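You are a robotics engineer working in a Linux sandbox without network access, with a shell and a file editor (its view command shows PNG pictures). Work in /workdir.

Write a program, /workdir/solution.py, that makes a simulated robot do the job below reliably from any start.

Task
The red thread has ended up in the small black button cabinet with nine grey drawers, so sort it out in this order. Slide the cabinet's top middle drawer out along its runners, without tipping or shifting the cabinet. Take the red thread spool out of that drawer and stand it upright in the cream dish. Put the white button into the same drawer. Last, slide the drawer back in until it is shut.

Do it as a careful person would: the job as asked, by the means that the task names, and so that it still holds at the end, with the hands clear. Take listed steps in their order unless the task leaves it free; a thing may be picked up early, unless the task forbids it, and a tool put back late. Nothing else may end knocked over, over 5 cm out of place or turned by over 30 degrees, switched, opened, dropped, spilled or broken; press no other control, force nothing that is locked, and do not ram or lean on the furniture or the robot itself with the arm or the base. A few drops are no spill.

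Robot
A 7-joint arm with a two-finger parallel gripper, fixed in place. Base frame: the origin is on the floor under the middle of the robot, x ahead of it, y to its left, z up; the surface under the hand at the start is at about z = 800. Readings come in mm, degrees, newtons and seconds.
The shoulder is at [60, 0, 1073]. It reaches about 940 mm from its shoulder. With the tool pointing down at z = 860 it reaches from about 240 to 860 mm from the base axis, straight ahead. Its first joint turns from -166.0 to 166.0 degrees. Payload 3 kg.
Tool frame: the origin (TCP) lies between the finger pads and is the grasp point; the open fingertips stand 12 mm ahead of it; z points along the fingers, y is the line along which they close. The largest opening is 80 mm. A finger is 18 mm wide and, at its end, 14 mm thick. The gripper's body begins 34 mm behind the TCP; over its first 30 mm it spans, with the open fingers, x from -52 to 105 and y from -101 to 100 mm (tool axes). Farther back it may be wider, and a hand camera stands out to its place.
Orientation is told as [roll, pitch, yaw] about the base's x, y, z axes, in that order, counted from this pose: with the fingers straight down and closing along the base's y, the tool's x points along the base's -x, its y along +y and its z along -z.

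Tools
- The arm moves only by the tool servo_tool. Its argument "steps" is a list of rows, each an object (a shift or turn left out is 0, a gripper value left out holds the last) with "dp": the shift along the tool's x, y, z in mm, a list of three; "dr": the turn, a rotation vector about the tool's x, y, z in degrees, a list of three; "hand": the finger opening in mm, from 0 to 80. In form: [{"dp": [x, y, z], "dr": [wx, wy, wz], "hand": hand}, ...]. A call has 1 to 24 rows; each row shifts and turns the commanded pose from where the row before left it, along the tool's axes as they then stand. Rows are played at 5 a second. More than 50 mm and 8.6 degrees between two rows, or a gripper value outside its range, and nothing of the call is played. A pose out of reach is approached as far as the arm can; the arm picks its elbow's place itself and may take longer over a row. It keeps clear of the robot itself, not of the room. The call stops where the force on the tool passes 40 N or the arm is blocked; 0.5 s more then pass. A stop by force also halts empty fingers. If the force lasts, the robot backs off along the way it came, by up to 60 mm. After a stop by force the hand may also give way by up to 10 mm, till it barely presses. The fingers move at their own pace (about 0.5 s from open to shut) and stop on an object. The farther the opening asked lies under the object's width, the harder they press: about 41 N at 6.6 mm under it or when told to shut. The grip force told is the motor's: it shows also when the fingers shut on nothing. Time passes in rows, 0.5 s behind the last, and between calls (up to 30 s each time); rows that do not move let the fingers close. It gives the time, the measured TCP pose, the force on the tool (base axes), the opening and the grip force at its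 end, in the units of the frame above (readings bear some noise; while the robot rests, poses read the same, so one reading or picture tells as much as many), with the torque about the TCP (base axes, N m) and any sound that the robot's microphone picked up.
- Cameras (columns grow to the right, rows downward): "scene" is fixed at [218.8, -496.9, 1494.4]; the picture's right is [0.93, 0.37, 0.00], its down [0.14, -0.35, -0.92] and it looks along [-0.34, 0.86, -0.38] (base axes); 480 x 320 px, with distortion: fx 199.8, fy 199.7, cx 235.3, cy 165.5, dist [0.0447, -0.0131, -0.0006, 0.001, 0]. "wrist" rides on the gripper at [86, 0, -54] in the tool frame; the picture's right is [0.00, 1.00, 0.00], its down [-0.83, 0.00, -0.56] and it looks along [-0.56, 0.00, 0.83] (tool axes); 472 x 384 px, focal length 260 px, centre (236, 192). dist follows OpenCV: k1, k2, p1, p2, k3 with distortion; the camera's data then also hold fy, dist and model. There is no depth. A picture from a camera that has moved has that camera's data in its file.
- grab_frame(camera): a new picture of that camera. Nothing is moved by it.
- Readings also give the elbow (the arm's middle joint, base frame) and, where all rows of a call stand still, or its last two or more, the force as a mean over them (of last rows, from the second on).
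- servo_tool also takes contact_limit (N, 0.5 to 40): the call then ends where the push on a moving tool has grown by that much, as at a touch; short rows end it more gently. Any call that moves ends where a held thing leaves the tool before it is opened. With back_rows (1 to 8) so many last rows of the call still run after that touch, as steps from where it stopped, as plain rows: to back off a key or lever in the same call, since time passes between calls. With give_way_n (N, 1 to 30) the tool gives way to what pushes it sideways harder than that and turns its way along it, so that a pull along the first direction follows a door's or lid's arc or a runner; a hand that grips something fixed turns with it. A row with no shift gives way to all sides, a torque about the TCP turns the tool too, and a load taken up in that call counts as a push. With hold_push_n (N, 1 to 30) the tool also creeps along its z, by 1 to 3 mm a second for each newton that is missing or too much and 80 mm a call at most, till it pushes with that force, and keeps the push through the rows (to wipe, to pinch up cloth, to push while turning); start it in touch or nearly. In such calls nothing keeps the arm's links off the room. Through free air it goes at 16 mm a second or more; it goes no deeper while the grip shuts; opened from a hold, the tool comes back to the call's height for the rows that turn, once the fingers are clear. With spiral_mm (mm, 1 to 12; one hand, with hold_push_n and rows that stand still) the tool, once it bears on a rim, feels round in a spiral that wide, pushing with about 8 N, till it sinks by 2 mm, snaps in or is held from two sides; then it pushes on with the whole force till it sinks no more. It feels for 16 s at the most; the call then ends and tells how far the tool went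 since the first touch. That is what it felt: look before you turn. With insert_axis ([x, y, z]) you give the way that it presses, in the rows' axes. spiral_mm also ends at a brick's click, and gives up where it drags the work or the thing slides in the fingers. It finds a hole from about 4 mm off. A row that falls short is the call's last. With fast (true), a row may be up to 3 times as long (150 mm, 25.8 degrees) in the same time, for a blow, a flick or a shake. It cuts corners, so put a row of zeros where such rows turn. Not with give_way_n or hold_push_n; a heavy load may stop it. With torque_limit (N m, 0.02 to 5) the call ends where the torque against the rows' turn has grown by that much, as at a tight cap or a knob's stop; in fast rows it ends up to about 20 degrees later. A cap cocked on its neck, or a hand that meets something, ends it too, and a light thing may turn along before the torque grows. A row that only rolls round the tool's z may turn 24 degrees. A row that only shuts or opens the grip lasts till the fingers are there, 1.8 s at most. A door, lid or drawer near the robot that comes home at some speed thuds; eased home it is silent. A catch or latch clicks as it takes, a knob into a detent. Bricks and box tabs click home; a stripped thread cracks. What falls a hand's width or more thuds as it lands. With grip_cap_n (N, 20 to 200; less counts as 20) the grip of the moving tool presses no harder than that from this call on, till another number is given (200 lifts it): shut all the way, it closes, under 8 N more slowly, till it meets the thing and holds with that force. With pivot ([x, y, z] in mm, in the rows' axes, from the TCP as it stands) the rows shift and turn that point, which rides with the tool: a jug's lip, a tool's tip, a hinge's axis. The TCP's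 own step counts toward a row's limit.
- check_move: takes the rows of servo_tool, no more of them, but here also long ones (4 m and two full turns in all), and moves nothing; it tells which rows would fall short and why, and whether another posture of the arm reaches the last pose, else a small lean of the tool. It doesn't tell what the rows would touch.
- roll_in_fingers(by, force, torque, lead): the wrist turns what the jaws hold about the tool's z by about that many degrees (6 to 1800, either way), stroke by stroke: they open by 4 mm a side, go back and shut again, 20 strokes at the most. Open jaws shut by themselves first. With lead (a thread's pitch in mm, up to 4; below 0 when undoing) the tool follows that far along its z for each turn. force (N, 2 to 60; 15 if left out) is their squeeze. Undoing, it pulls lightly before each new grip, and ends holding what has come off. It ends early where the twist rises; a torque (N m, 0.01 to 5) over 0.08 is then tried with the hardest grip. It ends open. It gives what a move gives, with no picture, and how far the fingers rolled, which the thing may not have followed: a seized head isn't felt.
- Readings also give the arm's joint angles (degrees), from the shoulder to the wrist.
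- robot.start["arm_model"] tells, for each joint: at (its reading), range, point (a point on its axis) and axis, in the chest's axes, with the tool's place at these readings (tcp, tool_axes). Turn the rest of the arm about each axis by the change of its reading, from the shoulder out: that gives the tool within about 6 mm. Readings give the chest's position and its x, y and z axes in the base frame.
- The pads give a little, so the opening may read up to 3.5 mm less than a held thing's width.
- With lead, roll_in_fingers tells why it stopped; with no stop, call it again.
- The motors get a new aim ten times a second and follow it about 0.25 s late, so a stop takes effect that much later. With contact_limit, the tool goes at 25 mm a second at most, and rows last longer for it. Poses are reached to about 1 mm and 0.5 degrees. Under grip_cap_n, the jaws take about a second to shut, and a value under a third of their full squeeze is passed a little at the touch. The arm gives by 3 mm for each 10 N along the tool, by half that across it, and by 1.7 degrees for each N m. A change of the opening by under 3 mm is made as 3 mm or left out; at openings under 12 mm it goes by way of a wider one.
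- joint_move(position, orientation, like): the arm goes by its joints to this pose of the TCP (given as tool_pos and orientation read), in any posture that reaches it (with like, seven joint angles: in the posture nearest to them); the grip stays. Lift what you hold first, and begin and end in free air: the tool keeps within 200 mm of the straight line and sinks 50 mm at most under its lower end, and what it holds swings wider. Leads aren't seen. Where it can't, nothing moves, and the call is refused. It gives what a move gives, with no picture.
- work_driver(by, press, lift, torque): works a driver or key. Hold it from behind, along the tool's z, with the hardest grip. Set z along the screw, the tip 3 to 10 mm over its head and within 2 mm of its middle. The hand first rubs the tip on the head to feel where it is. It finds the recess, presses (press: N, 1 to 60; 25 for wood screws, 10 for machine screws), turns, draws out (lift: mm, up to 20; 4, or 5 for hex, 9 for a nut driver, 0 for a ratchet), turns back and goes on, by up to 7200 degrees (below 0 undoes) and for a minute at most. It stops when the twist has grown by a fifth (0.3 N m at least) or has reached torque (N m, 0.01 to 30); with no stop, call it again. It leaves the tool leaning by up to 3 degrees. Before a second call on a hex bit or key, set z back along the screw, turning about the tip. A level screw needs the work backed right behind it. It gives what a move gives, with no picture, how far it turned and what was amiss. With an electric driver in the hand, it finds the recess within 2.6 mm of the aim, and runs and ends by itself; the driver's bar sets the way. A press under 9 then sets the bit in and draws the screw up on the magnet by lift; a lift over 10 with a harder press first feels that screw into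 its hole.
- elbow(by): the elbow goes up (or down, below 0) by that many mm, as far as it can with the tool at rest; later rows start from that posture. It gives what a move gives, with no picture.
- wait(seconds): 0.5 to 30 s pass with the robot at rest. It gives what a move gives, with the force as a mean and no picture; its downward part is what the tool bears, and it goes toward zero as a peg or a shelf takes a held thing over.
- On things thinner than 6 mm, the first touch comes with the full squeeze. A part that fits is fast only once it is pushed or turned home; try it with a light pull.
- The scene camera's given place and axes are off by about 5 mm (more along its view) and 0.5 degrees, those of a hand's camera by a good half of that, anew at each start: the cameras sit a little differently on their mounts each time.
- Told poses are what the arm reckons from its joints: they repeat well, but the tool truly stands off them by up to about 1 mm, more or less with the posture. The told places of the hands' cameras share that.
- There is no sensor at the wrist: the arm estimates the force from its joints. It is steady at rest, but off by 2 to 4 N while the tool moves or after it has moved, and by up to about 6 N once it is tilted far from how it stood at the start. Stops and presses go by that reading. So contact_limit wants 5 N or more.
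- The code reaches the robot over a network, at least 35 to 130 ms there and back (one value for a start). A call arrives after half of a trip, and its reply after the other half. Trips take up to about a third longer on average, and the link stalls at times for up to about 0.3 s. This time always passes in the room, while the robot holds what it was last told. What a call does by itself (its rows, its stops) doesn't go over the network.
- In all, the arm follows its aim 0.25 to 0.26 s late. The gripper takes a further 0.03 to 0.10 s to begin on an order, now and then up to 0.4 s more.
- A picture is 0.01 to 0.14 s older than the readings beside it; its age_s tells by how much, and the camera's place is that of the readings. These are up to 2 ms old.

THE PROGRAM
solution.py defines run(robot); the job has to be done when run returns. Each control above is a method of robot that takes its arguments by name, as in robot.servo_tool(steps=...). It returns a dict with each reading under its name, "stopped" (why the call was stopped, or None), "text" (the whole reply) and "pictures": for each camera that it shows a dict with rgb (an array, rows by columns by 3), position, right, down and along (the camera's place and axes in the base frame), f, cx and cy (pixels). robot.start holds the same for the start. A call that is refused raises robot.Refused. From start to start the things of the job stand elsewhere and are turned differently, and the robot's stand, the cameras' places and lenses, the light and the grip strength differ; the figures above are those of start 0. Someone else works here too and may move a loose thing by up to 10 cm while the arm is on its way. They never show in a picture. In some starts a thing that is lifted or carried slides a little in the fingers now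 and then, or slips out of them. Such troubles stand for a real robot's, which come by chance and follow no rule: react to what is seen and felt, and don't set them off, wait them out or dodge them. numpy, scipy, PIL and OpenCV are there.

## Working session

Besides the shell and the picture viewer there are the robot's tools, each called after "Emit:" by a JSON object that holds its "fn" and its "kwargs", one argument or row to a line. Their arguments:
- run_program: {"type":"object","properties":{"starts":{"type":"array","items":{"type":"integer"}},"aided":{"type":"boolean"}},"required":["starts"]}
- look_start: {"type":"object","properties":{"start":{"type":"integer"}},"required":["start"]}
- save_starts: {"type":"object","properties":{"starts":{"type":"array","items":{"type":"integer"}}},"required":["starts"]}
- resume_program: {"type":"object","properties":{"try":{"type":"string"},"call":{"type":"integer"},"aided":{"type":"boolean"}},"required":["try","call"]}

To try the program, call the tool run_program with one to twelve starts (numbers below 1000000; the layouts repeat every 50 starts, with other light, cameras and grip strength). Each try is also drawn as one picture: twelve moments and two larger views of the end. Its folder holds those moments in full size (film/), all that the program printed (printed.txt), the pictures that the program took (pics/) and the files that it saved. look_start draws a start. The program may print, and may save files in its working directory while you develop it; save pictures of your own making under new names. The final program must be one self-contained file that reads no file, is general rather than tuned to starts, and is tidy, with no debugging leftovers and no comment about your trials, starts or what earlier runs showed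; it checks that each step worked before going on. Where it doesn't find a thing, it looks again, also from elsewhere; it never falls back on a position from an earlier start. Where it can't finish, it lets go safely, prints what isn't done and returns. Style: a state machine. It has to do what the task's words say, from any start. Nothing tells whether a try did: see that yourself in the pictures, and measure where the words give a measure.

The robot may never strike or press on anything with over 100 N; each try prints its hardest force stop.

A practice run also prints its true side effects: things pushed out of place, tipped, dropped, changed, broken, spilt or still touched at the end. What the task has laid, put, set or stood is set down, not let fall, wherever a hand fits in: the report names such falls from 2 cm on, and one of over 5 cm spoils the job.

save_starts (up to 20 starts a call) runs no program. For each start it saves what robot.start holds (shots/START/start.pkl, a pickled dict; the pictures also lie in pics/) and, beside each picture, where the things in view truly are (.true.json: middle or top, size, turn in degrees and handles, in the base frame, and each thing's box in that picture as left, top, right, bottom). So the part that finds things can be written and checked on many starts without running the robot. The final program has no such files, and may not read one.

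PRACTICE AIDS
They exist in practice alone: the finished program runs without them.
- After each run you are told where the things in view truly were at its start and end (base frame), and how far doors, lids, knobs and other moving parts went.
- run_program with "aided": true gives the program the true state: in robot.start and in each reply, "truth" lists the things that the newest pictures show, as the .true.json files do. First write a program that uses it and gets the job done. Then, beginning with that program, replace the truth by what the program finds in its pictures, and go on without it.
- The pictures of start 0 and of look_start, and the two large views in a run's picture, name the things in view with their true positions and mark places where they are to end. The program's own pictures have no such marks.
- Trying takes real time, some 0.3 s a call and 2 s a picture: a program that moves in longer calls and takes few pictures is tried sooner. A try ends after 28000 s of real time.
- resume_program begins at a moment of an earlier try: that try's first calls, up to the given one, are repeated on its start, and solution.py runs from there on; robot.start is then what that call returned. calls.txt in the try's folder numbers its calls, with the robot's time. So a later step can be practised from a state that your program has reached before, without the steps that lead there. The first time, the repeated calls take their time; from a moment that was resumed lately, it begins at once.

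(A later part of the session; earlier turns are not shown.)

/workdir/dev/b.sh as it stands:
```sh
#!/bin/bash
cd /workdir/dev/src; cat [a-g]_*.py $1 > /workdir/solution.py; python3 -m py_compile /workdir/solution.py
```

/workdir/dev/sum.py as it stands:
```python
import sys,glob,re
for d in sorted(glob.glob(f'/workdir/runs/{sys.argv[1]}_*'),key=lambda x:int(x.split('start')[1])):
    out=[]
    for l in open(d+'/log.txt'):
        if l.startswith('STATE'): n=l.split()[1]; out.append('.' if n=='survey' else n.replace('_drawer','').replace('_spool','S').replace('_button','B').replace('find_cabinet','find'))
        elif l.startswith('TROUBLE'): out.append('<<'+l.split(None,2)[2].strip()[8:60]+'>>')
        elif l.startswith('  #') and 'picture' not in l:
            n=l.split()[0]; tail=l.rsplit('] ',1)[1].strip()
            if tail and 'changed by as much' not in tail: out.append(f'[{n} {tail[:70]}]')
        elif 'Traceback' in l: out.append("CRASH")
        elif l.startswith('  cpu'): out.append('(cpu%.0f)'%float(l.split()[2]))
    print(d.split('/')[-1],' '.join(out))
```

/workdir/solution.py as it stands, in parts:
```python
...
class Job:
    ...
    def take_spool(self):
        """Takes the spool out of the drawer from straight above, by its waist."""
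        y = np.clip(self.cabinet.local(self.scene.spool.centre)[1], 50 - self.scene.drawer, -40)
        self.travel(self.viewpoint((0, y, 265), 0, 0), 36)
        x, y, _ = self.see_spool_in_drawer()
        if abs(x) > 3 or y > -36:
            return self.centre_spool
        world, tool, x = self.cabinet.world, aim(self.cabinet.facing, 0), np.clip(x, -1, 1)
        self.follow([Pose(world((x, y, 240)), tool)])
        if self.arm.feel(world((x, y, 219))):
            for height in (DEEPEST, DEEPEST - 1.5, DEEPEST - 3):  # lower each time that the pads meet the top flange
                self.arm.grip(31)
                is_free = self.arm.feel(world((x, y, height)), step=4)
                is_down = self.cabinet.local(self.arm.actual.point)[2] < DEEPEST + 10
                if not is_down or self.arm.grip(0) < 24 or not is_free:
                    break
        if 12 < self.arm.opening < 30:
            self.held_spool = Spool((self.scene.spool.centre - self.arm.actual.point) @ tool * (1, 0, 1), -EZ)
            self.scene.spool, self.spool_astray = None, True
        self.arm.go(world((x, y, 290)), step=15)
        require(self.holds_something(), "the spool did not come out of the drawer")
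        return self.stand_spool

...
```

View /workdir/runs/043_start185/film.png

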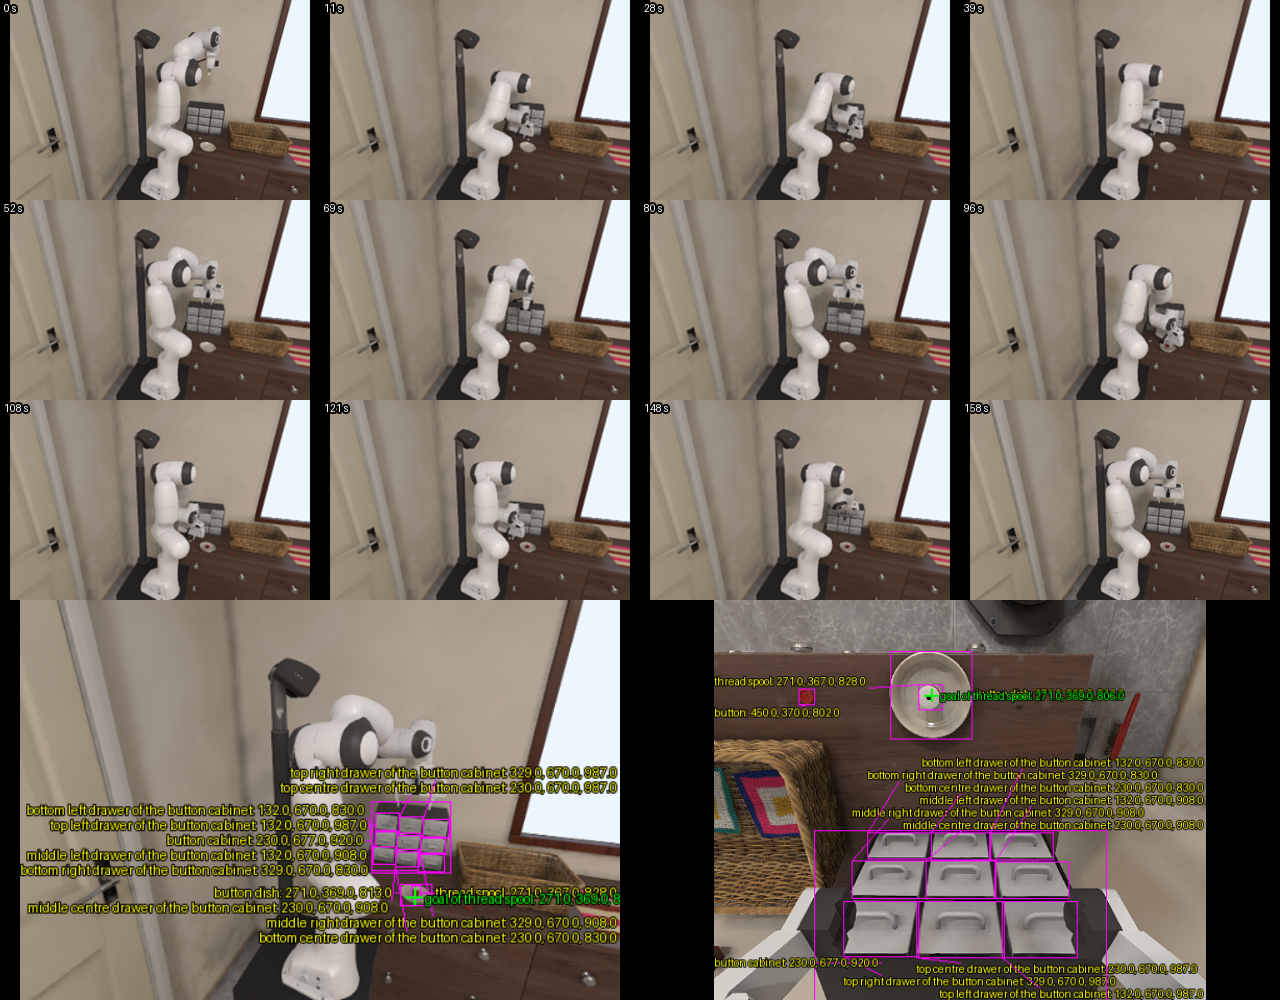

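```bash
cd /workdir; for s in 185 165; do echo == $s; grep -B13 -A22 "TROUBLE pick_button" runs/043_start$s/log.txt | cut -c1-230;  grep -A11 "STATE shut_drawer" runs/043_start$s/log.txt | cut -c1-230; done; python3 dev/sum.py 042
```

```text
== 185
  SEEN cab [229.5, 593.6, 800.1, 0.2] d 0.0 dish [271.0, 367.8, 806.6] [40.7, -226.0, 6.5] button [212.8, 498.7, 802.1] [-17.1, -94.9, 2.0] spool None baskets [[[188.0, -162.0, -22.0], [372.0, 135.0, 135.0]]]
STATE pick_button
  #6 servo 8.8 [213.2, 497.1, 872.4] [0, 0, 75] F [0.3, 0.3, 1.1] op 34.7 q [68, 14, 5, 133, -3, 33, 0] 
  #7 picture 
  #8 servo 9.7 [212.1, 501.7, 846.2] [0, 0, 75] F [-0.6, 0.4, 1.3] op 34.7 q [68, 18, 5, 132, -3, 30, 0] 
  #9 servo 11.3 [212.6, 501.8, 821.0] [0, 0, 75] F [-1.0, 2.0, 0.7] op 34.7 q [68, 22, 5, 132, -4, 26, 0] 
  #10 servo 12.3 [212.6, 501.5, 817.1] [0, 0, 75] F [-0.5, 1.6, 1.5] op 34.7 q [68, 22, 5, 132, -4, 26, 0] 
  #11 servo 14.6 [212.6, 501.8, 812.5] [0, 0, 75] F [-0.2, 0.6, 2.2] op 34.6 q [68, 23, 5, 132, -4, 25, 0] stopped in row 8: the force on the tool changed by as much as was asked; the commanded pos
  #12 servo 16.0 [212.6, 501.7, 812.5] [0, 0, 75] F [-0.4, 0.4, 2.3] op 34.7 q [68, 23, 5, 132, -4, 25, 0] stopped in row 4: the force on the tool changed by as much as was asked; the commanded pos
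  #13 servo 16.7 [212.6, 501.8, 812.5] [0, 0, 75] F [-0.4, 0.6, 2.0] op 34.7 q [68, 23, 5, 132, -4, 25, 0] 
  #14 servo 17.7 [212.6, 501.8, 812.5] [0, 0, 75] F [-0.2, 0.6, 1.5] op 0.0 q [68, 23, 5, 132, -4, 25, 0] 
  #15 servo 18.7 [212.7, 501.8, 812.5] [0, 0, 75] F [-0.2, 0.6, 1.5] op 33.9 q [68, 23, 5, 132, -4, 25, 0] 
  #16 servo 19.9 [212.5, 500.9, 873.1] [0, 0, 75] F [-0.4, 0.8, -0.3] op 33.9 q [66, 15, 6, 133, -2, 33, 0] 
TROUBLE pick_button Trouble('the button was not gripped')
STATE survey
  #17 servo 21.9 [229.0, 408.1, 1150.2] [0, 8, 90] F [-0.6, 0.6, 1.3] op 33.9 q [65, -17, 4, 124, -2, 80, -22] 
  #18 servo 22.9 [229.2, 408.1, 1149.8] [0, 8, 90] F [-1.1, 0.2, 1.3] op 79.8 q [65, -16, 4, 124, -2, 80, -22] 
  #19 picture 
  SEEN cab [229.5, 593.8, 800.4, 0.2] d 0.0 dish [271.0, 368.0, 806.9] [40.8, -226.0, 6.5] button [278.7, 499.9, 802.4] [48.9, -94.1, 2.0] spool None baskets [[[188.0, -160.0, -22.0], [372.0, 132.0, 135.0]]]
STATE pick_button
  #20 servo 25.6 [278.4, 500.1, 873.2] [0, 0, 70] F [0.2, 0.9, 1.4] op 33.9 q [62, 17, 5, 128, -3, 34, -2] 
  #21 picture 
  #22 servo 26.6 [279.5, 501.4, 845.8] [0, 0, 70] F [-1.0, 0.6, 1.0] op 33.9 q [64, 21, 2, 128, -2, 31, -2] 
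  #23 servo 28.1 [279.0, 501.2, 820.4] [0, 0, 70] F [-0.8, 0.9, 1.1] op 33.9 q [64, 24, 2, 128, -2, 28, -2] 
  #24 servo 29.1 [279.0, 501.0, 816.4] [0, 0, 70] F [-0.6, 0.4, 1.4] op 33.9 q [64, 25, 2, 128, -2, 28, -2] 
  #25 servo 31.6 [279.1, 501.2, 812.3] [0, 0, 70] F [-0.2, 0.8, 3.0] op 33.9 q [64, 25, 2, 127, -2, 27, -2] stopped in row 10: the force on the tool changed by as much as was asked; the commanded po
  #26 servo 33.1 [279.1, 501.2, 812.3] [0, 0, 70] F [0.0, 0.8, 2.9] op 33.9 q [64, 25, 2, 128, -2, 27, -2] stopped in row 4: the force on the tool changed by as much as was asked; the commanded pos
  #27 servo 33.9 [279.1, 501.2, 812.3] [0, 0, 70] F [0.0, 0.9, 2.5] op 33.9 q [64, 25, 2, 128, -2, 27, -2] 
  #28 servo 34.9 [279.1, 501.2, 812.3] [0, 0, 70] F [0.1, 1.0, 2.4] op 20.2 q [64, 25, 2, 128, -2, 27, -2] 
  #29 servo 35.6 [278.9, 501.3, 819.0] [0, 0, 70] F [-0.5, 0.9, -0.5] op 20.2 q [64, 24, 3, 128, -2, 28, -2] 
  #30 servo 36.8 [278.5, 501.0, 874.2] [0, 0, 70] F [-0.5, 1.7, -1.4] op 20.2 q [63, 17, 4, 128, -2, 35, -2] 
STATE park_button
  #31 servo 39.0 [141.0, 434.6, 872.8] [0, 0, 80] F [-0.4, 1.8, 0.9] op 20.2 q [68, 4, 11, 149, -2, 28, 0] 
  #32 servo 39.9 [140.2, 434.5, 846.3] [0, 0, 80] F [-0.2, 0.6, 0.0] op 20.2 q [68, 8, 11, 149, -4, 23, 2] 
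  #33 servo 41.6 [140.6, 435.1, 821.0] [0, 0, 80] F [-1.3, 0.9, 1.8] op 20.2 q [68, 13, 10, 148, -6, 20, 4] 
  #34 servo 43.3 [140.0, 433.5, 817.7] [0, 0, 80] F [0.6, 1.9, 0.3] op 20.2 q [69, 13, 10, 148, -6, 19, 4] 
STATE shut_drawer
  #106 servo 137.5 [230.7, 435.5, 1052.5] [0, -36, 91] F [-0.7, 0.7, 1.1] op 68.0 q [58, -22, 13, 154, 51, 20, -64] 
  #107 picture 
  #108 servo 138.4 [230.2, 453.8, 1026.8] [0, -35, 90] F [-0.7, -0.1, 0.5] op 68.0 q [60, -16, 13, 152, 54, 16, -66] 
  #109 servo 140.1 [230.4, 469.9, 1002.5] [0, -35, 90] F [-1.6, 0.2, 1.5] op 68.0 q [62, -10, 13, 149, 60, 12, -72] 
  #110 servo 141.6 [230.5, 470.0, 1002.7] [0, -35, 90] F [-1.6, 0.2, 1.6] op 54.6 q [62, -10, 13, 149, 60, 12, -72] 
  #111 servo 142.3 [230.5, 470.0, 1002.7] [0, -35, 90] F [-2.5, 0.7, 4.3] op 54.6 q [62, -10, 13, 149, 60, 12, -72] 
  #112 servo 147.7 [230.1, 573.4, 1002.3] [0, -35, 90] F [0.5, -3.6, 10.6] op 54.6 q [62, 6, 14, 134, 44, 9, -56] 
  #113 servo 152.5 [230.0, 580.7, 1002.2] [0, -35, 91] F [-2.1, -4.9, 7.6] op 54.6 q [63, 7, 14, 133, 42, 9, -54]  heard: thud
  #114 servo 153.9 [229.9, 580.5, 1002.1] [0, -35, 91] F [-1.7, -0.2, -0.2] op 68.5 q [63, 7, 14, 133, 43, 9, -54] 
  #115 servo 155.1 [229.7, 547.3, 1046.7] [0, -35, 90] F [-1.3, 0.1, 0.7] op 68.5 q [62, -4, 13, 138, 40, 15, -51] 
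STATE survey
== 165
  SEEN cab [231.2, 594.0, 801.6, 0.1] d 108.01 dish [239.2, 434.6, 808.1] [7.6, -159.4, 6.5] button [302.9, 340.1, 803.6] [71.1, -254.0, 2.0] spool [237.9, 434.8, 829.6] [0.0, 0.0, 1.0] baskets [[[183.0, -172.0, -22.0], [372.0, 97
STATE pick_button
  #63 servo 82.2 [302.0, 340.3, 874.1] [0, 0, 60] F [-0.9, 0.1, -0.3] op 33.6 q [2, 1, 52, 153, -2, 27, -4] 
  #64 picture 
  #65 servo 83.0 [302.5, 338.4, 847.2] [0, 0, 60] F [-0.1, 0.6, -0.6] op 33.6 q [4, 8, 48, 153, -16, 23, 5] 
  #66 servo 84.6 [303.7, 338.5, 822.1] [0, 0, 60] F [0.2, 0.8, 0.1] op 33.6 q [7, 14, 42, 151, -28, 20, 14] 
  #67 servo 85.5 [303.2, 338.7, 817.9] [0, 0, 60] F [-0.6, 0.8, 0.4] op 33.6 q [8, 15, 41, 151, -30, 20, 16] 
  #68 servo 88.4 [302.9, 338.7, 812.7] [0, 0, 60] F [-1.2, -0.7, 0.5] op 33.6 q [9, 16, 39, 151, -32, 20, 17] stopped in row 12: the force on the tool changed by as much as was asked; the commanded po
  #69 servo 89.6 [302.9, 338.7, 812.7] [0, 0, 60] F [-1.0, -0.7, -0.2] op 33.6 q [9, 16, 39, 151, -32, 20, 17] stopped in row 3: the force on the tool changed by as much as was asked; the commanded pos
  #70 servo 90.3 [302.9, 338.7, 812.7] [0, 0, 60] F [-0.8, -0.5, -0.6] op 33.6 q [9, 16, 39, 151, -31, 20, 17] 
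  #71 servo 91.3 [302.8, 338.9, 812.7] [0, 0, 60] F [-1.1, -1.2, -0.2] op 0.0 q [9, 16, 39, 151, -32, 19, 17] 
  #72 servo 92.2 [302.8, 338.9, 812.7] [0, 0, 60] F [-1.0, -1.3, -0.3] op 34.0 q [9, 16, 39, 151, -32, 19, 17] 
  #73 servo 93.4 [303.2, 338.5, 873.0] [0, 0, 60] F [-0.7, 0.2, -1.5] op 34.0 q [-3, 1, 57, 153, -1, 26, -5] 
TROUBLE pick_button Trouble('the button was not gripped')
STATE survey
  #74 servo 95.4 [230.2, 407.7, 1151.7] [0, 8, 90] F [0.0, 1.0, -0.4] op 34.0 q [14, -26, 46, 123, 14, 82, -37] 
  #75 servo 96.3 [230.4, 407.7, 1151.7] [0, 8, 90] F [0.2, -0.8, -0.1] op 80.0 q [14, -26, 46, 123, 14, 82, -36] 
  #76 joint 98.6 [231.8, 409.3, 1151.1] [0, 8, 90] F [-0.1, 0.0, -2.4] op 80.0 q [68, -16, 1, 123, -3, 80, -21] 
  #77 picture 
  SEEN cab [231.0, 594.4, 801.3, 0.0] d 108.37 dish [239.0, 434.7, 807.8] [8.0, -159.7, 6.5] button [351.2, 373.6, 803.3] [120.1, -220.9, 2.0] spool [237.8, 435.1, 829.3] [0.0, 0.0, 1.0] baskets [[[183.0, -160.0, -22.0], [372.0, 9
STATE pick_button
  #78 servo 100.7 [349.7, 373.0, 963.5] [0, 1, 45] F [0.0, 1.5, -1.5] op 34.4 q [56, -4, -4, 140, 0, 44, 7] 
  #79 servo 101.6 [348.9, 372.5, 874.3] [0, 0, 45] F [-1.2, 0.6, -0.5] op 34.4 q [55, 8, -3, 143, 1, 30, 6] 
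  #80 picture 
  #81 servo 102.5 [351.5, 373.3, 846.0] [0, 0, 45] F [-0.9, 1.0, -0.5] op 34.4 q [58, 12, -5, 143, 2, 25, 6] 
  #82 servo 104.0 [352.0, 373.3, 820.8] [0, 0, 45] F [-0.7, 1.1, 0.4] op 34.4 q [57, 16, -5, 142, 3, 21, 5] 
  #83 servo 105.0 [351.7, 373.1, 816.8] [0, 0, 45] F [-0.4, 2.2, 0.8] op 34.4 q [57, 17, -5, 142, 3, 21, 5] 
  #84 servo 107.4 [351.9, 373.2, 813.1] [0, 0, 45] F [0.1, 1.6, 0.2] op 34.4 q [57, 17, -4, 142, 3, 20, 5] stopped in row 10: the force on the tool changed by as much as was asked; the commanded po
  #85 servo 108.8 [351.8, 373.2, 813.1] [0, 0, 45] F [0.3, 1.4, 0.7] op 34.4 q [57, 17, -4, 142, 3, 20, 5] stopped in row 4: the force on the tool changed by as much as was asked; the commanded pos
  #86 servo 109.5 [351.8, 373.3, 813.1] [0, 0, 45] F [0.3, 1.2, 0.2] op 34.4 q [57, 17, -4, 142, 3, 20, 5] 
  #87 servo 110.5 [351.8, 373.2, 813.1] [0, 0, 45] F [0.2, 1.2, -0.1] op 20.4 q [57, 17, -4, 142, 3, 20, 5] 
  #88 servo 111.2 [351.9, 373.2, 819.4] [0, 0, 45] F [-1.2, 0.3, -0.5] op 20.4 q [57, 16, -4, 142, 3, 21, 5] 
  #89 servo 112.3 [351.7, 372.7, 874.3] [0, 0, 45] F [-1.0, 0.1, -0.6] op 20.4 q [57, 8, -5, 143, 1, 29, 6] 
STATE put_button
  #90 servo 114.1 [350.9, 373.2, 1131.8] [0, 0, 45] F [-0.8, -0.7, -1.1] op 20.4 q [55, -15, -2, 126, -1, 69, 8] 
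  #91 servo 115.9 [230.0, 532.0, 1076.5] [0, 0, 90] F [0.4, 1.1, -0.2] op 20.4 q [65, 2, 8, 116, 0, 63, -18] 
STATE shut_drawer
  #104 servo 130.8 [232.6, 435.5, 1052.5] [0, -35, 90] F [1.6, 0.2, -0.3] op 68.0 q [75, -22, -5, 156, 37, 16, -53] 
  #105 picture 
  #106 servo 131.6 [233.2, 455.1, 1028.6] [0, -35, 90] F [0.4, 1.4, 0.9] op 68.0 q [80, -16, -8, 153, 43, 12, -58] 
  #107 servo 133.2 [232.9, 470.8, 1005.4] [0, -35, 90] F [1.1, 1.3, -0.4] op 68.0 q [85, -10, -10, 150, 52, 9, -66] 
  #108 servo 134.7 [233.0, 470.7, 1005.4] [0, -35, 90] F [0.9, 0.9, -0.1] op 54.8 q [85, -10, -10, 150, 52, 9, -66] 
  #109 servo 135.4 [233.0, 470.7, 1005.3] [0, -35, 90] F [0.2, 0.4, 4.6] op 54.8 q [85, -10, -11, 150, 53, 9, -66] 
  #110 servo 140.6 [233.1, 571.4, 1005.4] [0, -36, 90] F [-0.2, -2.3, 11.4] op 54.8 q [86, 5, -9, 133, 50, 11, -60] 
  #111 servo 145.3 [233.1, 578.9, 1005.3] [0, -36, 90] F [-0.3, -7.6, 12.1] op 54.8 q [86, 6, -9, 132, 50, 11, -60]  heard: thud
  #112 servo 146.7 [233.2, 579.6, 1005.1] [0, -36, 90] F [0.5, -0.3, 0.1] op 68.0 q [85, 6, -8, 132, 50, 11, -60] 
  #113 servo 148.1 [232.4, 545.8, 1047.4] [0, -35, 90] F [0.0, 1.6, 0.5] op 68.0 q [84, -4, -10, 138, 36, 14, -48] 
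STATE survey
042_start176 find . pull spread . takeS standS parkS pickS standS . pickB putB . shut .
042_start177 find . pickB parkB . pull spread . takeS standS . pickB putB . shut .
042_start178 find . pickB parkB . pull spread . takeS standS parkS pickS standS . pickB putB . shut . shut .
042_start179 find . pull spread . centreS takeS standS parkS pickS standS . pickB putB . shut [#110 heard: thud] .
042_start180 find . pickB parkB . pull spread . takeS standS . pickB putB . shut .
042_start181 find . pickB parkB . pull spread . centreS takeS standS . pickB putB . shut .
042_start182 find . pull spread . takeS standS parkS pickS (cpu5) standS . pickB putB . shut .
042_start183 find . pull spread . takeS standS . pickB putB . shut .
042_start184 find . pull spread . takeS standS parkS pickS standS (cpu6) . pickB putB . shut .
042_start185 find . pickB parkB . pull spread . takeS [#53 stopped in row 7: the held thing left the tool; the commanded pose is ] <<'the spool did not come out of the drawer')>> . <<'the spool was not found')>> . <<'the spool was not found')>> . <<'the spool was not found')>> . <<'the spool was not found')>> give_up
042_start186 find . pickB parkB . pull spread . takeS standS parkS pickS standS . pickB putB . shut .
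042_start187 find . pickB parkB . pull spread . takeS standS parkS pickS standS . pickB putB . shut .
```

```bash
cd /workdir; sed -i 's/for height in (DEEPEST, DEEPEST - 1.5, DEEPEST - 3)/for height in (DEEPEST + 4, DEEPEST + 2.5, DEEPEST - 3)/' solution.py; grep -n "for height in (DEE" solution.py; sed -n 55,62p runs/043_start185/calls.txt | cut -c1-150
```

```text
1261:            for height in (DEEPEST + 4, DEEPEST + 2.5, DEEPEST - 3):  # lower each time that the pads meet the top flange
55 74.8 s servo_tool
56 75.9 s servo_tool
57 79.0 s servo_tool
58 79.9 s servo_tool
59 80.0 s grab_frame
60 81.6 s servo_tool
61 81.6 s grab_frame
62 82.5 s servo_tool
```

Emit:
{"fn": "resume_program", "kwargs": {
  "try": "043_start185",
  "call": 58
}}

```text
start 185: the program ran to its end; ended at 172 s after 71 calls; force stops 0; side effects: none; picture: runs/044_start185/film.png
truly, at the start (base frame, mm): top centre drawer of the button cabinet middle [230.0, 668.0, 987.0], slid to 0.0 (shut 0.0, open 115.0); button dish top [271.0, 369.0, 806.0], turned -89.0 degrees; button middle [213.0, 500.0, 802.0], turned -161.0 degrees; top left drawer of the button cabinet middle [131.0, 668.0, 987.0], slid to 0.0 (shut 0.0, open 115.0); top right drawer of the button cabinet middle [329.0, 668.0, 987.0], slid to 0.0 (shut 0.0, open 115.0)
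truly, at the end (base frame, mm): top centre drawer of the button cabinet middle [230.0, 670.0, 987.0], slid to 0.0 (shut 0.0, open 115.0); thread spool middle [271.0, 366.0, 828.0], turned -119.0 degrees; button dish top [271.0, 369.0, 806.0], turned -89.0 degrees; top left drawer of the button cabinet middle [132.0, 670.0, 987.0], slid to 0.0 (shut 0.0, open 115.0); top right drawer of the button cabinet middle [329.0, 670.0, 987.0], slid to 0.0 (shut 0.0, open 115.0); button middle [230.0, 703.0, 968.0], turned -90.0 degrees; button dish middle [271.0, 369.0, 813.0], turned -89.0 degrees; middle centre drawer of the button cabinet middle [230.0, 670.0, 908.0], slid to 0.0 (shut 0.0, open 115.0); button cabinet middle [230.0, 677.0, 920.0], turned -90.0 degrees; middle left drawer of the button cabinet middle [132.0, 670.0, 908.0], slid to 0.0 (shut 0.0, open 115.0); middle right drawer of the button cabinet middle [329.0, 670.0, 908.0], slid to 0.0 (shut 0.0, open 115.0); bottom centre drawer of the button cabinet middle [230.0, 670.0, 830.0], slid to 0.0 (shut 0.0, open 115.0); button middle [450.0, 370.0, 802.0], turned -90.0 degrees; bottom left drawer of the button cabinet middle [132.0, 670.0, 830.0], slid to 0.0 (shut 0.0, open 115.0); bottom right drawer of the button cabinet middle [329.0, 670.0, 830.0], slid to 0.0 (shut 0.0, open 115.0)
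truly, parts that move: top centre drawer of the button cabinet slides from 0 (shut) to 115 (open) mm: 0 at the start, 0 to 109.7 on the way, 0 at the end; top left drawer of the button cabinet slides from 0 (shut) to 115 (open) mm: 0 at the start, 0 to 0 on the way, 0 at the end; top right drawer of the button cabinet slides from 0 (shut) to 115 (open) mm: 0 at the start, 0 to 0 on the way, 0 at the end; middle centre drawer of the button cabinet slides from 0 (shut) to 115 (open) mm: 0 at the start, 0 to 0 on the way, 0 at the end; middle right drawer of the button cabinet slides from 0 (shut) to 115 (open) mm: 0 at the start, 0 to 0 on the way, 0 at the end; middle left drawer of the button cabinet slides from 0 (shut) to 115 (open) mm: 0 at the start, 0 to 0 on the way, 0 at the end; bottom centre drawer of the button cabinet slides from 0 (shut) to 115 (open) mm: 0 at the start, 0 to 0 on the way, 0 at the end; bottom right drawer of the button cabinet slides from 0 (shut) to 115 (open) mm: 0 at the start, 0 to 0 on the way, 0 at the end
Done: the spool stands in the dish, the white button is in the drawer, and the drawer is shut.
```

```bash
cd /workdir; grep -A19 "STATE take_spool" runs/044_start185/log.txt | cut -c1-230; python3 dev/sum.py 044
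```

```text
STATE take_spool
  #6 servo 86.1 [228.8, 554.9, 1065.9] [0, 0, 90] F [-0.2, 0.6, 2.3] op 35.8 q [66, 6, 8, 112, -1, 62, -16] 
  #7 picture 
  #8 servo 87.1 [230.5, 557.7, 1039.9] [0, 0, 90] F [-0.8, 0.3, 1.1] op 35.8 q [65, 8, 8, 114, -1, 59, -16] 
  #9 servo 88.5 [230.8, 557.5, 1018.6] [0, 0, 90] F [-1.5, 1.8, 1.2] op 35.8 q [65, 9, 8, 115, -2, 56, -16] 
  #10 servo 89.5 [230.8, 557.5, 1018.7] [0, 0, 90] F [-1.5, 1.8, 1.2] op 30.7 q [65, 9, 8, 115, -2, 56, -16] 
  #11 servo 90.9 [230.7, 557.5, 1003.0] [0, 0, 90] F [-0.5, 2.5, 1.9] op 30.7 q [65, 10, 8, 116, -2, 54, -16] 
  #12 servo 91.9 [230.7, 557.6, 1003.1] [0, 0, 90] F [-0.5, 2.5, 2.1] op 28.0 q [65, 10, 8, 116, -2, 54, -16] 
  #13 servo 93.2 [230.7, 557.6, 1003.1] [0, 0, 90] F [-0.1, 1.7, 1.6] op 31.0 q [65, 10, 8, 116, -2, 54, -16] 
  #14 servo 94.1 [230.4, 557.5, 1002.0] [0, 0, 90] F [-0.3, 1.4, 1.8] op 31.0 q [65, 10, 8, 116, -2, 54, -16] 
  #15 servo 95.1 [230.4, 557.4, 1001.9] [0, 0, 90] F [-0.4, 1.4, 1.9] op 28.0 q [65, 10, 8, 116, -2, 54, -16] 
  #16 servo 96.4 [230.4, 557.4, 1001.9] [0, 0, 90] F [-0.3, 1.4, 1.8] op 31.0 q [65, 10, 8, 116, -2, 54, -16] 
  #17 servo 97.3 [230.6, 557.6, 998.6] [0, 0, 90] F [-2.0, -0.8, 4.9] op 31.0 q [65, 10, 8, 116, -2, 53, -16] 
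  #18 servo 98.3 [230.6, 557.7, 998.6] [0, 0, 90] F [-2.3, 0.0, 4.4] op 16.8 q [65, 10, 8, 117, -2, 53, -16] 
  #19 servo 100.3 [230.6, 557.4, 1090.2] [0, 0, 90] F [-1.4, 1.3, 0.2] op 16.8 q [64, 5, 9, 109, -1, 65, -16] 
STATE stand_spool
  #20 servo 102.1 [272.4, 368.4, 1128.5] [0, 0, 60] F [0.5, 1.0, 0.6] op 16.8 q [60, -24, 0, 134, 0, 69, 0] 
  #21 servo 103.8 [272.3, 369.3, 897.6] [0, 0, 60] F [-0.5, 1.6, 1.2] op 16.8 q [58, -2, 2, 151, 0, 31, 0] 
  #22 picture 
  #23 servo 104.8 [271.0, 367.7, 870.9] [0, 0, 60] F [-0.5, 2.1, 1.5] op 16.8 q [58, 2, 2, 152, 0, 26, 0] 
044_start185 find . takeS standS . pickB putB . shut .
```

```bash
cd /workdir; dev/b.sh; wc solution.py; awk 'length>120' solution.py; grep -nE "open\(|pickle|truth|dbg|import os|sleep|aided|start [0-9]|trial|\.json|imwrite|save" solution.py; grep -n "print(" solution.py; python3 -m pyflakes solution.py 2>&1 | head; grep -n "for height in (DEE" solution.py; cat dev/src/b_vision.py dev/src/c_things.py
```

```text
 1425  8334 72200 solution.py
209:        def misses(trial):
210:            return np.sum(normal * (view.project(model(trial)[:, 0]) - found), 1)[strong]
212:        def cost(trial):
213:            miss = misses(trial) / (reach / 4)
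214:            return np.concatenate([np.sign(miss) * np.sqrt(np.log1p(miss ** 2)), (trial - guess) / spread])
872:                print("Stopping, as the steps do not lead on.")
883:            print(f"Stopping, as {trouble}.")
1405:        print("Done: the spool stands in the dish, the white button is in the drawer, and the drawer is shut.")
1410:            print("Not done: the whole job.")
1421:        print("Not done, or not seen to be done: " + ", ".join(step for step, done in steps if not done) + ".")
python3.13: No module named pyflakes
1261:            for height in (DEEPEST, DEEPEST - 1.5, DEEPEST - 3):  # lower each time that the pads meet the top flange
# ---------------------------------------------------------------- vision

class View:
    """One picture of the hand camera, whose told place is corrected by the mount's error."""

    def __init__(self, picture, tcp, tool, opening, mount):
        self.rgb = picture["rgb"].astype(np.float32)
        self.grey = cv2.GaussianBlur(self.rgb.mean(2), (0, 0), 0.6)
        self.pale = cv2.GaussianBlur(self.rgb.min(2), (0, 0), 0.6)
        self.axes = np.array([picture["right"], picture["down"], picture["along"]], float)
        self.position = np.asarray(picture["position"], float) + tool @ mount
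        self.focal = picture["f"]
        self.centre = vec(picture["cx"], picture["cy"]) - 0.5
        self.tcp, self.tool, self.opening = tcp, tool, opening
        self.free = np.ones(self.grey.shape, np.uint8)
        for side in (-1, 1):
            pad = grid((-10, 10), side * (opening / 2 + vec(-1, 16)), (-6, 13))
            shank = np.vstack([grid((-11, 11), side * (opening / 2 + vec(7, 17)), (-4,)),
                               grid((-12, 12), side * (opening / 2 + vec(10, 31)), (-21, -32))])
            self.hide(tcp + pad @ tool.T)
            self.hide(tcp + shank @ tool.T)

    def hide(self, corners):
        pixels = np.clip(self.project(corners), -5000, 5000)
        cv2.fillConvexPoly(self.free, cv2.convexHull(pixels.round().astype(np.int32)), 0)

    def without(self, *things):
        """The same view, less the parts that these convex things (arrays of corners) cover."""
        other = copy.copy(self)
        other.free = self.free.copy()
        for corners in things:
            other.hide(corners)
        return other

    def project(self, points):
        seen = (points - self.position) @ self.axes.T
        return self.focal * seen[..., :2] / np.maximum(seen[..., 2:], 1e-3) + self.centre

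    def ray(self, pixels):
        flat = (np.asarray(pixels, float) - self.centre) / self.focal
        return flat @ self.axes[:2] + self.axes[2]

    def at_height(self, pixels, z):
        ray = self.ray(pixels)
        return self.position + ray * (z - self.position[2]) / np.minimum(ray[..., 2:], -1e-6)

    @staticmethod
    def read(image, pixels):
        """The image's values at an array of pixels, rows by columns by 2; zero outside it."""
        return cv2.remap(image, np.clip(pixels, -9, 9999).astype(np.float32), None, cv2.INTER_LINEAR)

    def shows(self, points):
        return self.read(self.free, self.project(points)) > 0


def line_edge(start, end, bright, count=6):
    """Edge samples along a line: each has a point, a tangent and the direction of the brighter side."""
    share = (np.arange(count)[:, None] + 1.0) / (count + 1)
    start, end = np.asarray(start, float), np.asarray(end, float)
    return np.stack(np.broadcast_arrays(start + share * (end - start), unit(end - start), bright), 1)


def disc_edge(radius, count=48):
    """Edge samples round a bright level disc."""
    angle = np.arange(count) * 2 * np.pi / count
    out = np.stack([np.cos(angle), np.sin(angle), 0 * angle], 1)
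    return np.stack([radius * out, np.cross(EZ, out), -out], 1)


def placed(edges, origin, axes=np.eye(3)):
    edges = edges @ axes.T
    edges[:, 0] += origin
    return edges


def edge_profiles(view, edges, reach):
    """For each sample: its pixel, its normal, the steps along that and the relative rise of brightness there."""
    pixel = view.project(edges[:, 0])
    tangent = unit(view.project(edges[:, 0] + 0.1 * edges[:, 1]) - pixel)
    normal = tangent[:, ::-1] * (1, -1)
    normal *= np.sign(np.sum(normal * (view.project(edges[:, 0] + 0.1 * edges[:, 2]) - pixel), 1))[:, None]
    steps = np.arange(-reach - 1, reach + 1.1, 0.5)
    across = pixel[:, None] + steps[:, None] * normal[:, None]
    profile = sum(view.read(view.grey, across + k * tangent[:, None]) for k in (-1, 0, 1)) / 3
    rise = (profile[:, 4:] - profile[:, :-4]) / (profile.mean(1, keepdims=True) + 12)
    return pixel, normal, steps[2:-2], rise


def fit_edges(view, model, guess, spread, reaches=(6, 3, 2), weakest=0.1, masked=True):
    """Fits model(values) to the picture's edges. Gives the values, the share that agree and how many do."""
    guess, spread = np.asarray(guess, float), np.asarray(spread, float)
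    values = guess
    for reach in reaches:
        edges = model(values)
        pixel, normal, steps, rise = edge_profiles(view, edges, reach)
        best = np.argmax(rise * (1 - 0.4 * (steps / reach) ** 2), 1)
        weight = np.maximum(rise, 0) ** 2 * (np.abs(steps - steps[best, None]) < 1.3) + 1e-12
        found = pixel + normal * ((weight @ steps) / weight.sum(1))[:, None]
        seen = np.all((pixel > reach + 1) & (pixel < vec(*view.grey.shape[::-1]) - reach - 2), 1)
        if masked:
            seen &= view.shows(edges[None, :, 0])[0]
        strong = seen & (rise[np.arange(len(best)), best] > weakest)
        if strong.sum() < 6:
            return guess, 0.0, 0

        def misses(trial):
            return np.sum(normal * (view.project(model(trial)[:, 0]) - found), 1)[strong]

        def cost(trial):
            miss = misses(trial) / (reach / 4)
            return np.concatenate([np.sign(miss) * np.sqrt(np.log1p(miss ** 2)), (trial - guess) / spread])

        values = least_squares(cost, values, x_scale=spread, max_nfev=20).x
    agree = int(np.sum(np.abs(misses(values)) < 1.2))
    return values, agree / seen.sum(), agree


def find_mount_error(view):
    """How far the camera sits from its told place, in tool axes, by the line where pad meets finger."""
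    edges, pads, metal = [], [], []
    for side in (-1, 1):
        mirror, out = vec(1, side, 1), view.opening / 2 * EY
        tip, heel, back = (vec((9.5, 8.9, 8.8), (9.5, 9.0, -5.2), (-11, 8.6, -5.2)) + out) * mirror
        edges += [line_edge(tip, heel, side * EY, 10), line_edge(heel, back, side * EY, 10)]
        pads.append((grid((9.5,), (3, 5.5, 8), (-4, 1, 6)) + out) * mirror)
        beside = np.vstack([grid((9.5,), (10.2,), (-4, 1, 6)), grid((-6, 0, 6), (10.2,), (-5.2,))])
        metal.append((beside + out) * mirror)
    edges = np.vstack(edges)
    shifts = np.arange(-8, 8.1, 0.5)
    errors = grid(shifts, shifts, np.arange(-12, 13, 2)) @ view.axes @ view.tool

    def tones(points):
        return np.log(view.read(view.grey, view.project(view.tcp + (points - errors[:, None]) @ view.tool.T)) + 8)

    contrast = np.minimum(*[tones(light).min(1) - tones(dark).max(1) for light, dark in zip(metal, pads)])
    guess = errors[np.argmax(np.minimum(contrast, 0.5) - np.sum((errors / 40) ** 2, 1))]
    error, share, _ = fit_edges(view, lambda e: placed(edges, view.tcp - view.tool @ e, view.tool),
                                guess, (4, 4, 4), (5, 3, 2), masked=False)
    return error if share > 0.85 else None


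def front_edges(column, row):
    corners = [vec(column + a * FRONT_HALF_WIDTH, FRONT_SET_BACK, row + b * FRONT_HALF_HEIGHT)
               for a, b in ((-1, -1), (1, -1), (1, 1), (-1, 1), (-1, -1))]
    return np.vstack([line_edge(a, b, inward) for a, b, inward in zip(corners, corners[1:], (EZ, -EX, -EZ, EX))])


OTHER_FRONTS = np.vstack([front_edges(c, r) for c in COLUMNS for r in ROWS if (c, r) != (COLUMNS[1], ROWS[2])])


def fit_cabinet(view, cabinet, drawer, spread, reaches):
    """The cabinet's place by the outlines of the eight drawers that stay shut, and the share that agree."""
    view = view.without(cabinet.corners(drawer_box(drawer)))
    place, share, count = fit_edges(view, lambda p: placed(OTHER_FRONTS, p[:3], turn("z", p[3])),
                                    cabinet.place, spread, reaches, weakest=0.2)
    return Cabinet(*place), share if count >= 40 else 0.0


def search_cabinet(view):
    """Looks for the pattern of nine light fronts on upright planes all round the camera."""
    cell = 5.0
    across, heights = np.arange(-CABINET_HALF, CABINET_HALF + 1, cell), np.arange(0, CABINET_HEIGHT + 1, cell)
    inside_x = np.clip((FRONT_HALF_WIDTH - np.abs(across[:, None] - COLUMNS).min(1)) / cell, 0, 1)
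    inside_z = np.clip((FRONT_HALF_HEIGHT - np.abs(heights[:, None] - ROWS).min(1)) / cell, 0, 1)
    pattern = cv2.GaussianBlur(np.outer(inside_z, inside_x).astype(np.float32), (0, 0), 0.8)
    tone = np.log(view.grey + 15)
    sideways = np.arange(-650, 651, cell)
    looking = np.degrees(np.arctan2(view.axes[2, 1], view.axes[2, 0]))
    hits = []
    for yaw in looking - 90 + np.arange(-70, 71, 7):
        axes = turn("z", yaw)
        plane = sideways[:, None] * axes[:, 0] + heights[:, None, None] * EZ
        for distance in np.arange(100, 720, 8):
            origin = vec(*view.position[:2], SURFACE_GUESS) + distance * axes[:, 1]
            flat = view.read(tone, view.project(origin + plane))
            flat = np.where(flat > 2, flat, tone.mean()).astype(np.float32)
            match = cv2.matchTemplate(flat, pattern, cv2.TM_CCOEFF)[0] / (pattern.size * pattern.std())
            match = np.minimum(cv2.matchTemplate(flat, pattern, cv2.TM_CCOEFF_NORMED)[0], 4 * match)
            best = int(np.argmax(match))
            hits.append((match[best], Cabinet(*(origin + (sideways[best] + CABINET_HALF) * axes[:, 0]), yaw)))
    hits.sort(key=lambda hit: -hit[0])
    for drawer in (0, DRAWER_TRAVEL):
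        fits = [fit_cabinet(view, cabinet, drawer, (20, 20, 5, 8), (5, 4, 3, 2)) for _, cabinet in hits[:5]]
        cabinet, share = max(fits, key=lambda fit: fit[1])
        if share > 0.7:
            return cabinet, drawer
    return None


def measure_drawer(view, cabinet):
    """How far the top middle drawer is out, or None: by its front when nearly shut, else by its rim."""
    def fitted(edges, guess):
        (out,), _, count = fit_edges(view, lambda v: placed(edges, cabinet.world(-v[0] * EY), cabinet.axes),
                                     [guess], [10], (4, 2), weakest=0.08)
        return out, count / len(edges)

    out, share = fitted(front_edges(COLUMNS[1], ROWS[2]), 0.0)
    if share > 0.72:
        return max(out, 0.0)
    inner, wall = FRONT_HALF_WIDTH - DRAWER_WALL, DRAWER_WALL
    rim = line_edge((-inner, wall, DRAWER_RIM), (inner, wall, DRAWER_RIM), -EY, 12)

    def rating(out):
        sides = [line_edge((s * inner, wall, DRAWER_RIM), (s * inner, min(out, 45), DRAWER_RIM), s * EX)
                 for s in (-1, 1)]
        edges = placed(np.vstack([rim] + sides), cabinet.world(-out * EY), cabinet.axes)
        rise = edge_profiles(view, edges, 1.5)[3].max(1)
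        return rise[:12].clip(0.01, 0.6).prod() ** (1 / 12) * (0.08 + np.median(rise[12:]).clip(0, 0.2))

    guess = max(np.arange(4.5, DRAWER_TRAVEL + 3, 1.5), key=rating)
    out, share = fitted(rim, guess)
    return out if share > 0.7 and rating(guess) > 0.02 else None


def level_map(centre, reach, cell, axes=np.eye(3)):
    steps = np.arange(-reach, reach + cell / 2, cell)
    return centre + grid(steps, steps, (0,)).reshape(len(steps), len(steps), 3) @ axes.T


def find_disc(view, around, reach, radius, band, faintest):
    """The middle of the best pale disc of that radius, level with and near the given point, or None."""
    points = level_map(around, reach + radius + band, band / 2)
    tone = np.where(view.shows(points), np.log(view.read(view.pale, view.project(points)) + 10), np.nan)
    contrasts = []
    for way in disc_edge(2 / band, 16)[:, 0, :2]:
        inside, outside = (np.roll(tone, np.round(-(radius + d) * way).astype(int), (0, 1)) for d in (-band, band))
        contrasts.append(np.clip(inside - outside, -0.5, 0.9))
    contrasts = np.sort(np.nan_to_num(contrasts, nan=0.1), 0)
    rating = np.where(np.linalg.norm(points - around, axis=2) <= reach, contrasts[1:12].mean(0), -1)

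    def outline(values):
        return placed(disc_edge(radius * values[2]), (*values[:2], around[2]))

    for _ in range(4):
        best = np.unravel_index(np.argmax(rating), rating.shape)
        if rating[best] < faintest:
            break
        (x, y, size), share, count = fit_edges(view, outline, (*points[best][:2], 1.0), (band, band, 0.05),
                                               (5, 3, 2.5), weakest=0.06)
        if share > 0.6 and count >= 18 and abs(size - 1) < 0.12:
            return vec(x, y, around[2])
        rating[np.linalg.norm(points - points[best], axis=2) < radius] = -1
    return None


def spool_parts(origin, rays, spool):
    """Which of these rays meet the spool's thread first, and which one of its flanges."""
    height, climb = (origin - spool.centre) @ spool.axis, rays @ spool.axis + 1e-9
    offset, flat = origin - spool.centre - height * spool.axis, rays - np.outer(climb, spool.axis)
    a, b = np.sum(flat ** 2, 1), flat @ offset

    def distance(radius, low, high):
        square = b ** 2 - a * (offset @ offset - radius ** 2)
        root, ends = np.sqrt(np.maximum(square, 0)), ((low - height) / climb, (high - height) / climb)
        near, far = np.maximum((-b - root) / a, np.minimum(*ends)), np.minimum((root - b) / a, np.maximum(*ends))
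        return np.where((square > 0) & (near < far), near, np.inf)

    end, neck = SPOOL_HEIGHT / 2, SPOOL_HEIGHT / 2 - FLANGE
    thread = distance(THREAD_RADIUS, -neck, neck)
    flange = np.minimum(distance(SPOOL_RADIUS, neck, end), distance(SPOOL_RADIUS, -end, -neck))
    return thread < flange, flange < thread


def redness(view):
    """How much redder than its surroundings each pixel is, from -1 (not) to 1 (clearly)."""
    rgb = cv2.GaussianBlur(view.rgb, (0, 0), 0.7) + 6
    ratio = np.log(rgb[..., 0] / rgb[..., 1:].max(2))
    around = cv2.medianBlur((np.clip(ratio, 0, 0.45) * 255).astype(np.uint8), 71) / np.float32(255)
    return np.clip((ratio - around - 0.38) / 0.15, -1, 1)


class SpoolPatch:
    """The part of a picture round a point, to hold spool poses against."""

    def __init__(self, view, red, point):
        size = 36 * view.focal / ((point - view.position) @ view.axes[2])
        span = np.linspace(-size, size, 70)
        pixels = (view.project(point) + grid(span, span))[None]
        self.origin, self.rays = view.position, view.ray(pixels[0])
        self.free, self.colours = view.read(view.free, pixels)[0] > 0, view.read(view.rgb, pixels)[0]
        self.red = np.maximum(view.read(red, pixels)[0], np.where(self.free, -1, 0))

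    def fit(self, model, guesses):
        def misfit(values):
            return -self.red[spool_parts(self.origin, self.rays, model(values))[0]].sum()

        start = np.asarray(min(guesses, key=misfit), float)
        simplex = start + np.vstack([0 * start, 2 * np.eye(len(start))])
        return model(minimize(misfit, start, method="Nelder-Mead",
                              options={"initial_simplex": simplex, "xatol": 0.15, "fatol": 2}).x)

    def agreement(self, spool):
        """The overlap of the red with the spool's thread, from 0 to 1; 0 where its flanges aren't pale."""
        thread, flange = spool_parts(self.origin, self.rays, spool)
        both, flange = thread & (self.red > 0), flange & self.free
        if both.sum() < 20 or not flange.any():
            return 0.0
        if np.quantile(self.colours[flange].min(1), 0.6) < 0.65 * np.median(self.colours[both, 0]):
            return 0.0
        return both.sum() / np.sum((thread & self.free) | (self.red > 0))


def find_flange(view, around, reach):
    """A spool that stands near this middle, by its upper flange: a pale disc with a dark hole. Or None."""
    rise = (SPOOL_HEIGHT / 2 - 2.5) * EZ
    flange = find_disc(view, around + rise, reach, SPOOL_RADIUS, 3, 0.15)
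    if flange is None:
        return None
    top = flange - rise + UPRIGHT
    hole, ring = (view.read(view.grey, view.project(p)) for p in (level_map(top, 3, 1), top + disc_edge(9)[None, :, 0]))
    return Spool(flange - rise, EZ) if hole.min() < 0.75 * np.median(ring) else None


def find_spools(view, floor):
    """What may be the spool, standing or lying on this floor, the likeliest first."""
    red, rated = redness(view), [(0.85, find_flange(view, floor.middle + UPRIGHT, floor.reach))]
    count, _, stats, middles = cv2.connectedComponentsWithStats((red > 0).astype(np.uint8))
    for blob in range(1, count):
        x, y, z = spot = view.at_height(middles[blob], floor.middle[2] + SPOOL_RADIUS)
        area = stats[blob, cv2.CC_STAT_AREA] * ((spot - view.position) @ view.axes[2] / view.focal) ** 2
        if not 30 < area < 1600 or np.linalg.norm((spot - floor.middle)[:2]) > floor.reach:
            continue
        patch, offsets = SpoolPatch(view, red, spot), (0, -4, 4, -8, 8)
        lying = patch.fit(lambda v: Spool(vec(v[0], v[1], z), turn("z", 5 * v[2])[:, 0]),
                          grid((x,), (y,), range(0, 36, 3)))
        standing = patch.fit(lambda v: Spool(vec(*v, floor.middle[2]) + UPRIGHT, EZ),
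                             vec(x, y) + grid(offsets, offsets))
        rated += [(patch.agreement(spool), spool) for spool in (lying, standing)]
        standing = find_flange(view, standing.centre, 12)
        if standing is not None:
            rated.append((patch.agreement(standing) + 0.45, standing))
    return [spool for rating, spool in sorted(rated, key=lambda pair: -pair[0]) if spool and rating > 0.55]


def map_surface(view, cabinet):
    """The outline of the top in front of the cabinet, its bare spots, each with its room, and boxes round baskets."""
    cell = 2.5
    points = level_map(cabinet.world((0, -150, 0)), 350, cell, cabinet.axes)
    local = cabinet.local(points)
    body = cabinet.world(grid((-CABINET_HALF, CABINET_HALF), (0, CABINET_DEPTH), (0, CABINET_HEIGHT)))
    seen = view.without(body).shows(points)
    colours = cv2.GaussianBlur(view.read(view.rgb, view.project(points)), (0, 0), 1.2)
    red, green, blue = np.log(colours + 6).transpose(2, 0, 1)
    before = seen & (np.abs(local[..., 0]) < CABINET_HALF) & (local[..., 1] > -220)
    warmth, yellow, light = (part - np.median(part[before]) for part in (red - green, green - blue, green))
    bare = seen & (np.abs(warmth) < 0.13) & (np.abs(yellow) < 0.12) & (np.abs(light) < 0.6)
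    bare = cv2.medianBlur(bare.astype(np.uint8), 5)
    room = cv2.distanceTransform(bare, cv2.DIST_L2, 5) * cell
    spots = np.concatenate([points, room[..., None]], 2)[::8, ::8].reshape(-1, 4)
    _, patches = cv2.connectedComponents((room > 2 * cell).astype(np.uint8))
    top = np.argmax(np.bincount(patches[before & (patches > 0)], minlength=1))
    outline = cv2.convexHull(points[patches == top][:, :2].astype(np.float32))

    wicker = (seen & (yellow > 0.17) & (light < 0.3)).astype(np.uint8)
    wicker = cv2.morphologyEx(wicker, cv2.MORPH_CLOSE, np.ones((7, 7)))
    count, labels = cv2.connectedComponents(cv2.morphologyEx(wicker, cv2.MORPH_OPEN, np.ones((9, 9))))
    baskets = []
    for foot in (local[labels == k] for k in range(1, count)):
        if len(foot) * cell ** 2 > 5000:
            baskets.append((foot.min(0) - BASKET_FLARE, foot.max(0) + vec(BASKET_FLARE, BASKET_FLARE, BASKET_HEIGHT)))
    return outline, spots[spots[:, 3] > 20], baskets
```

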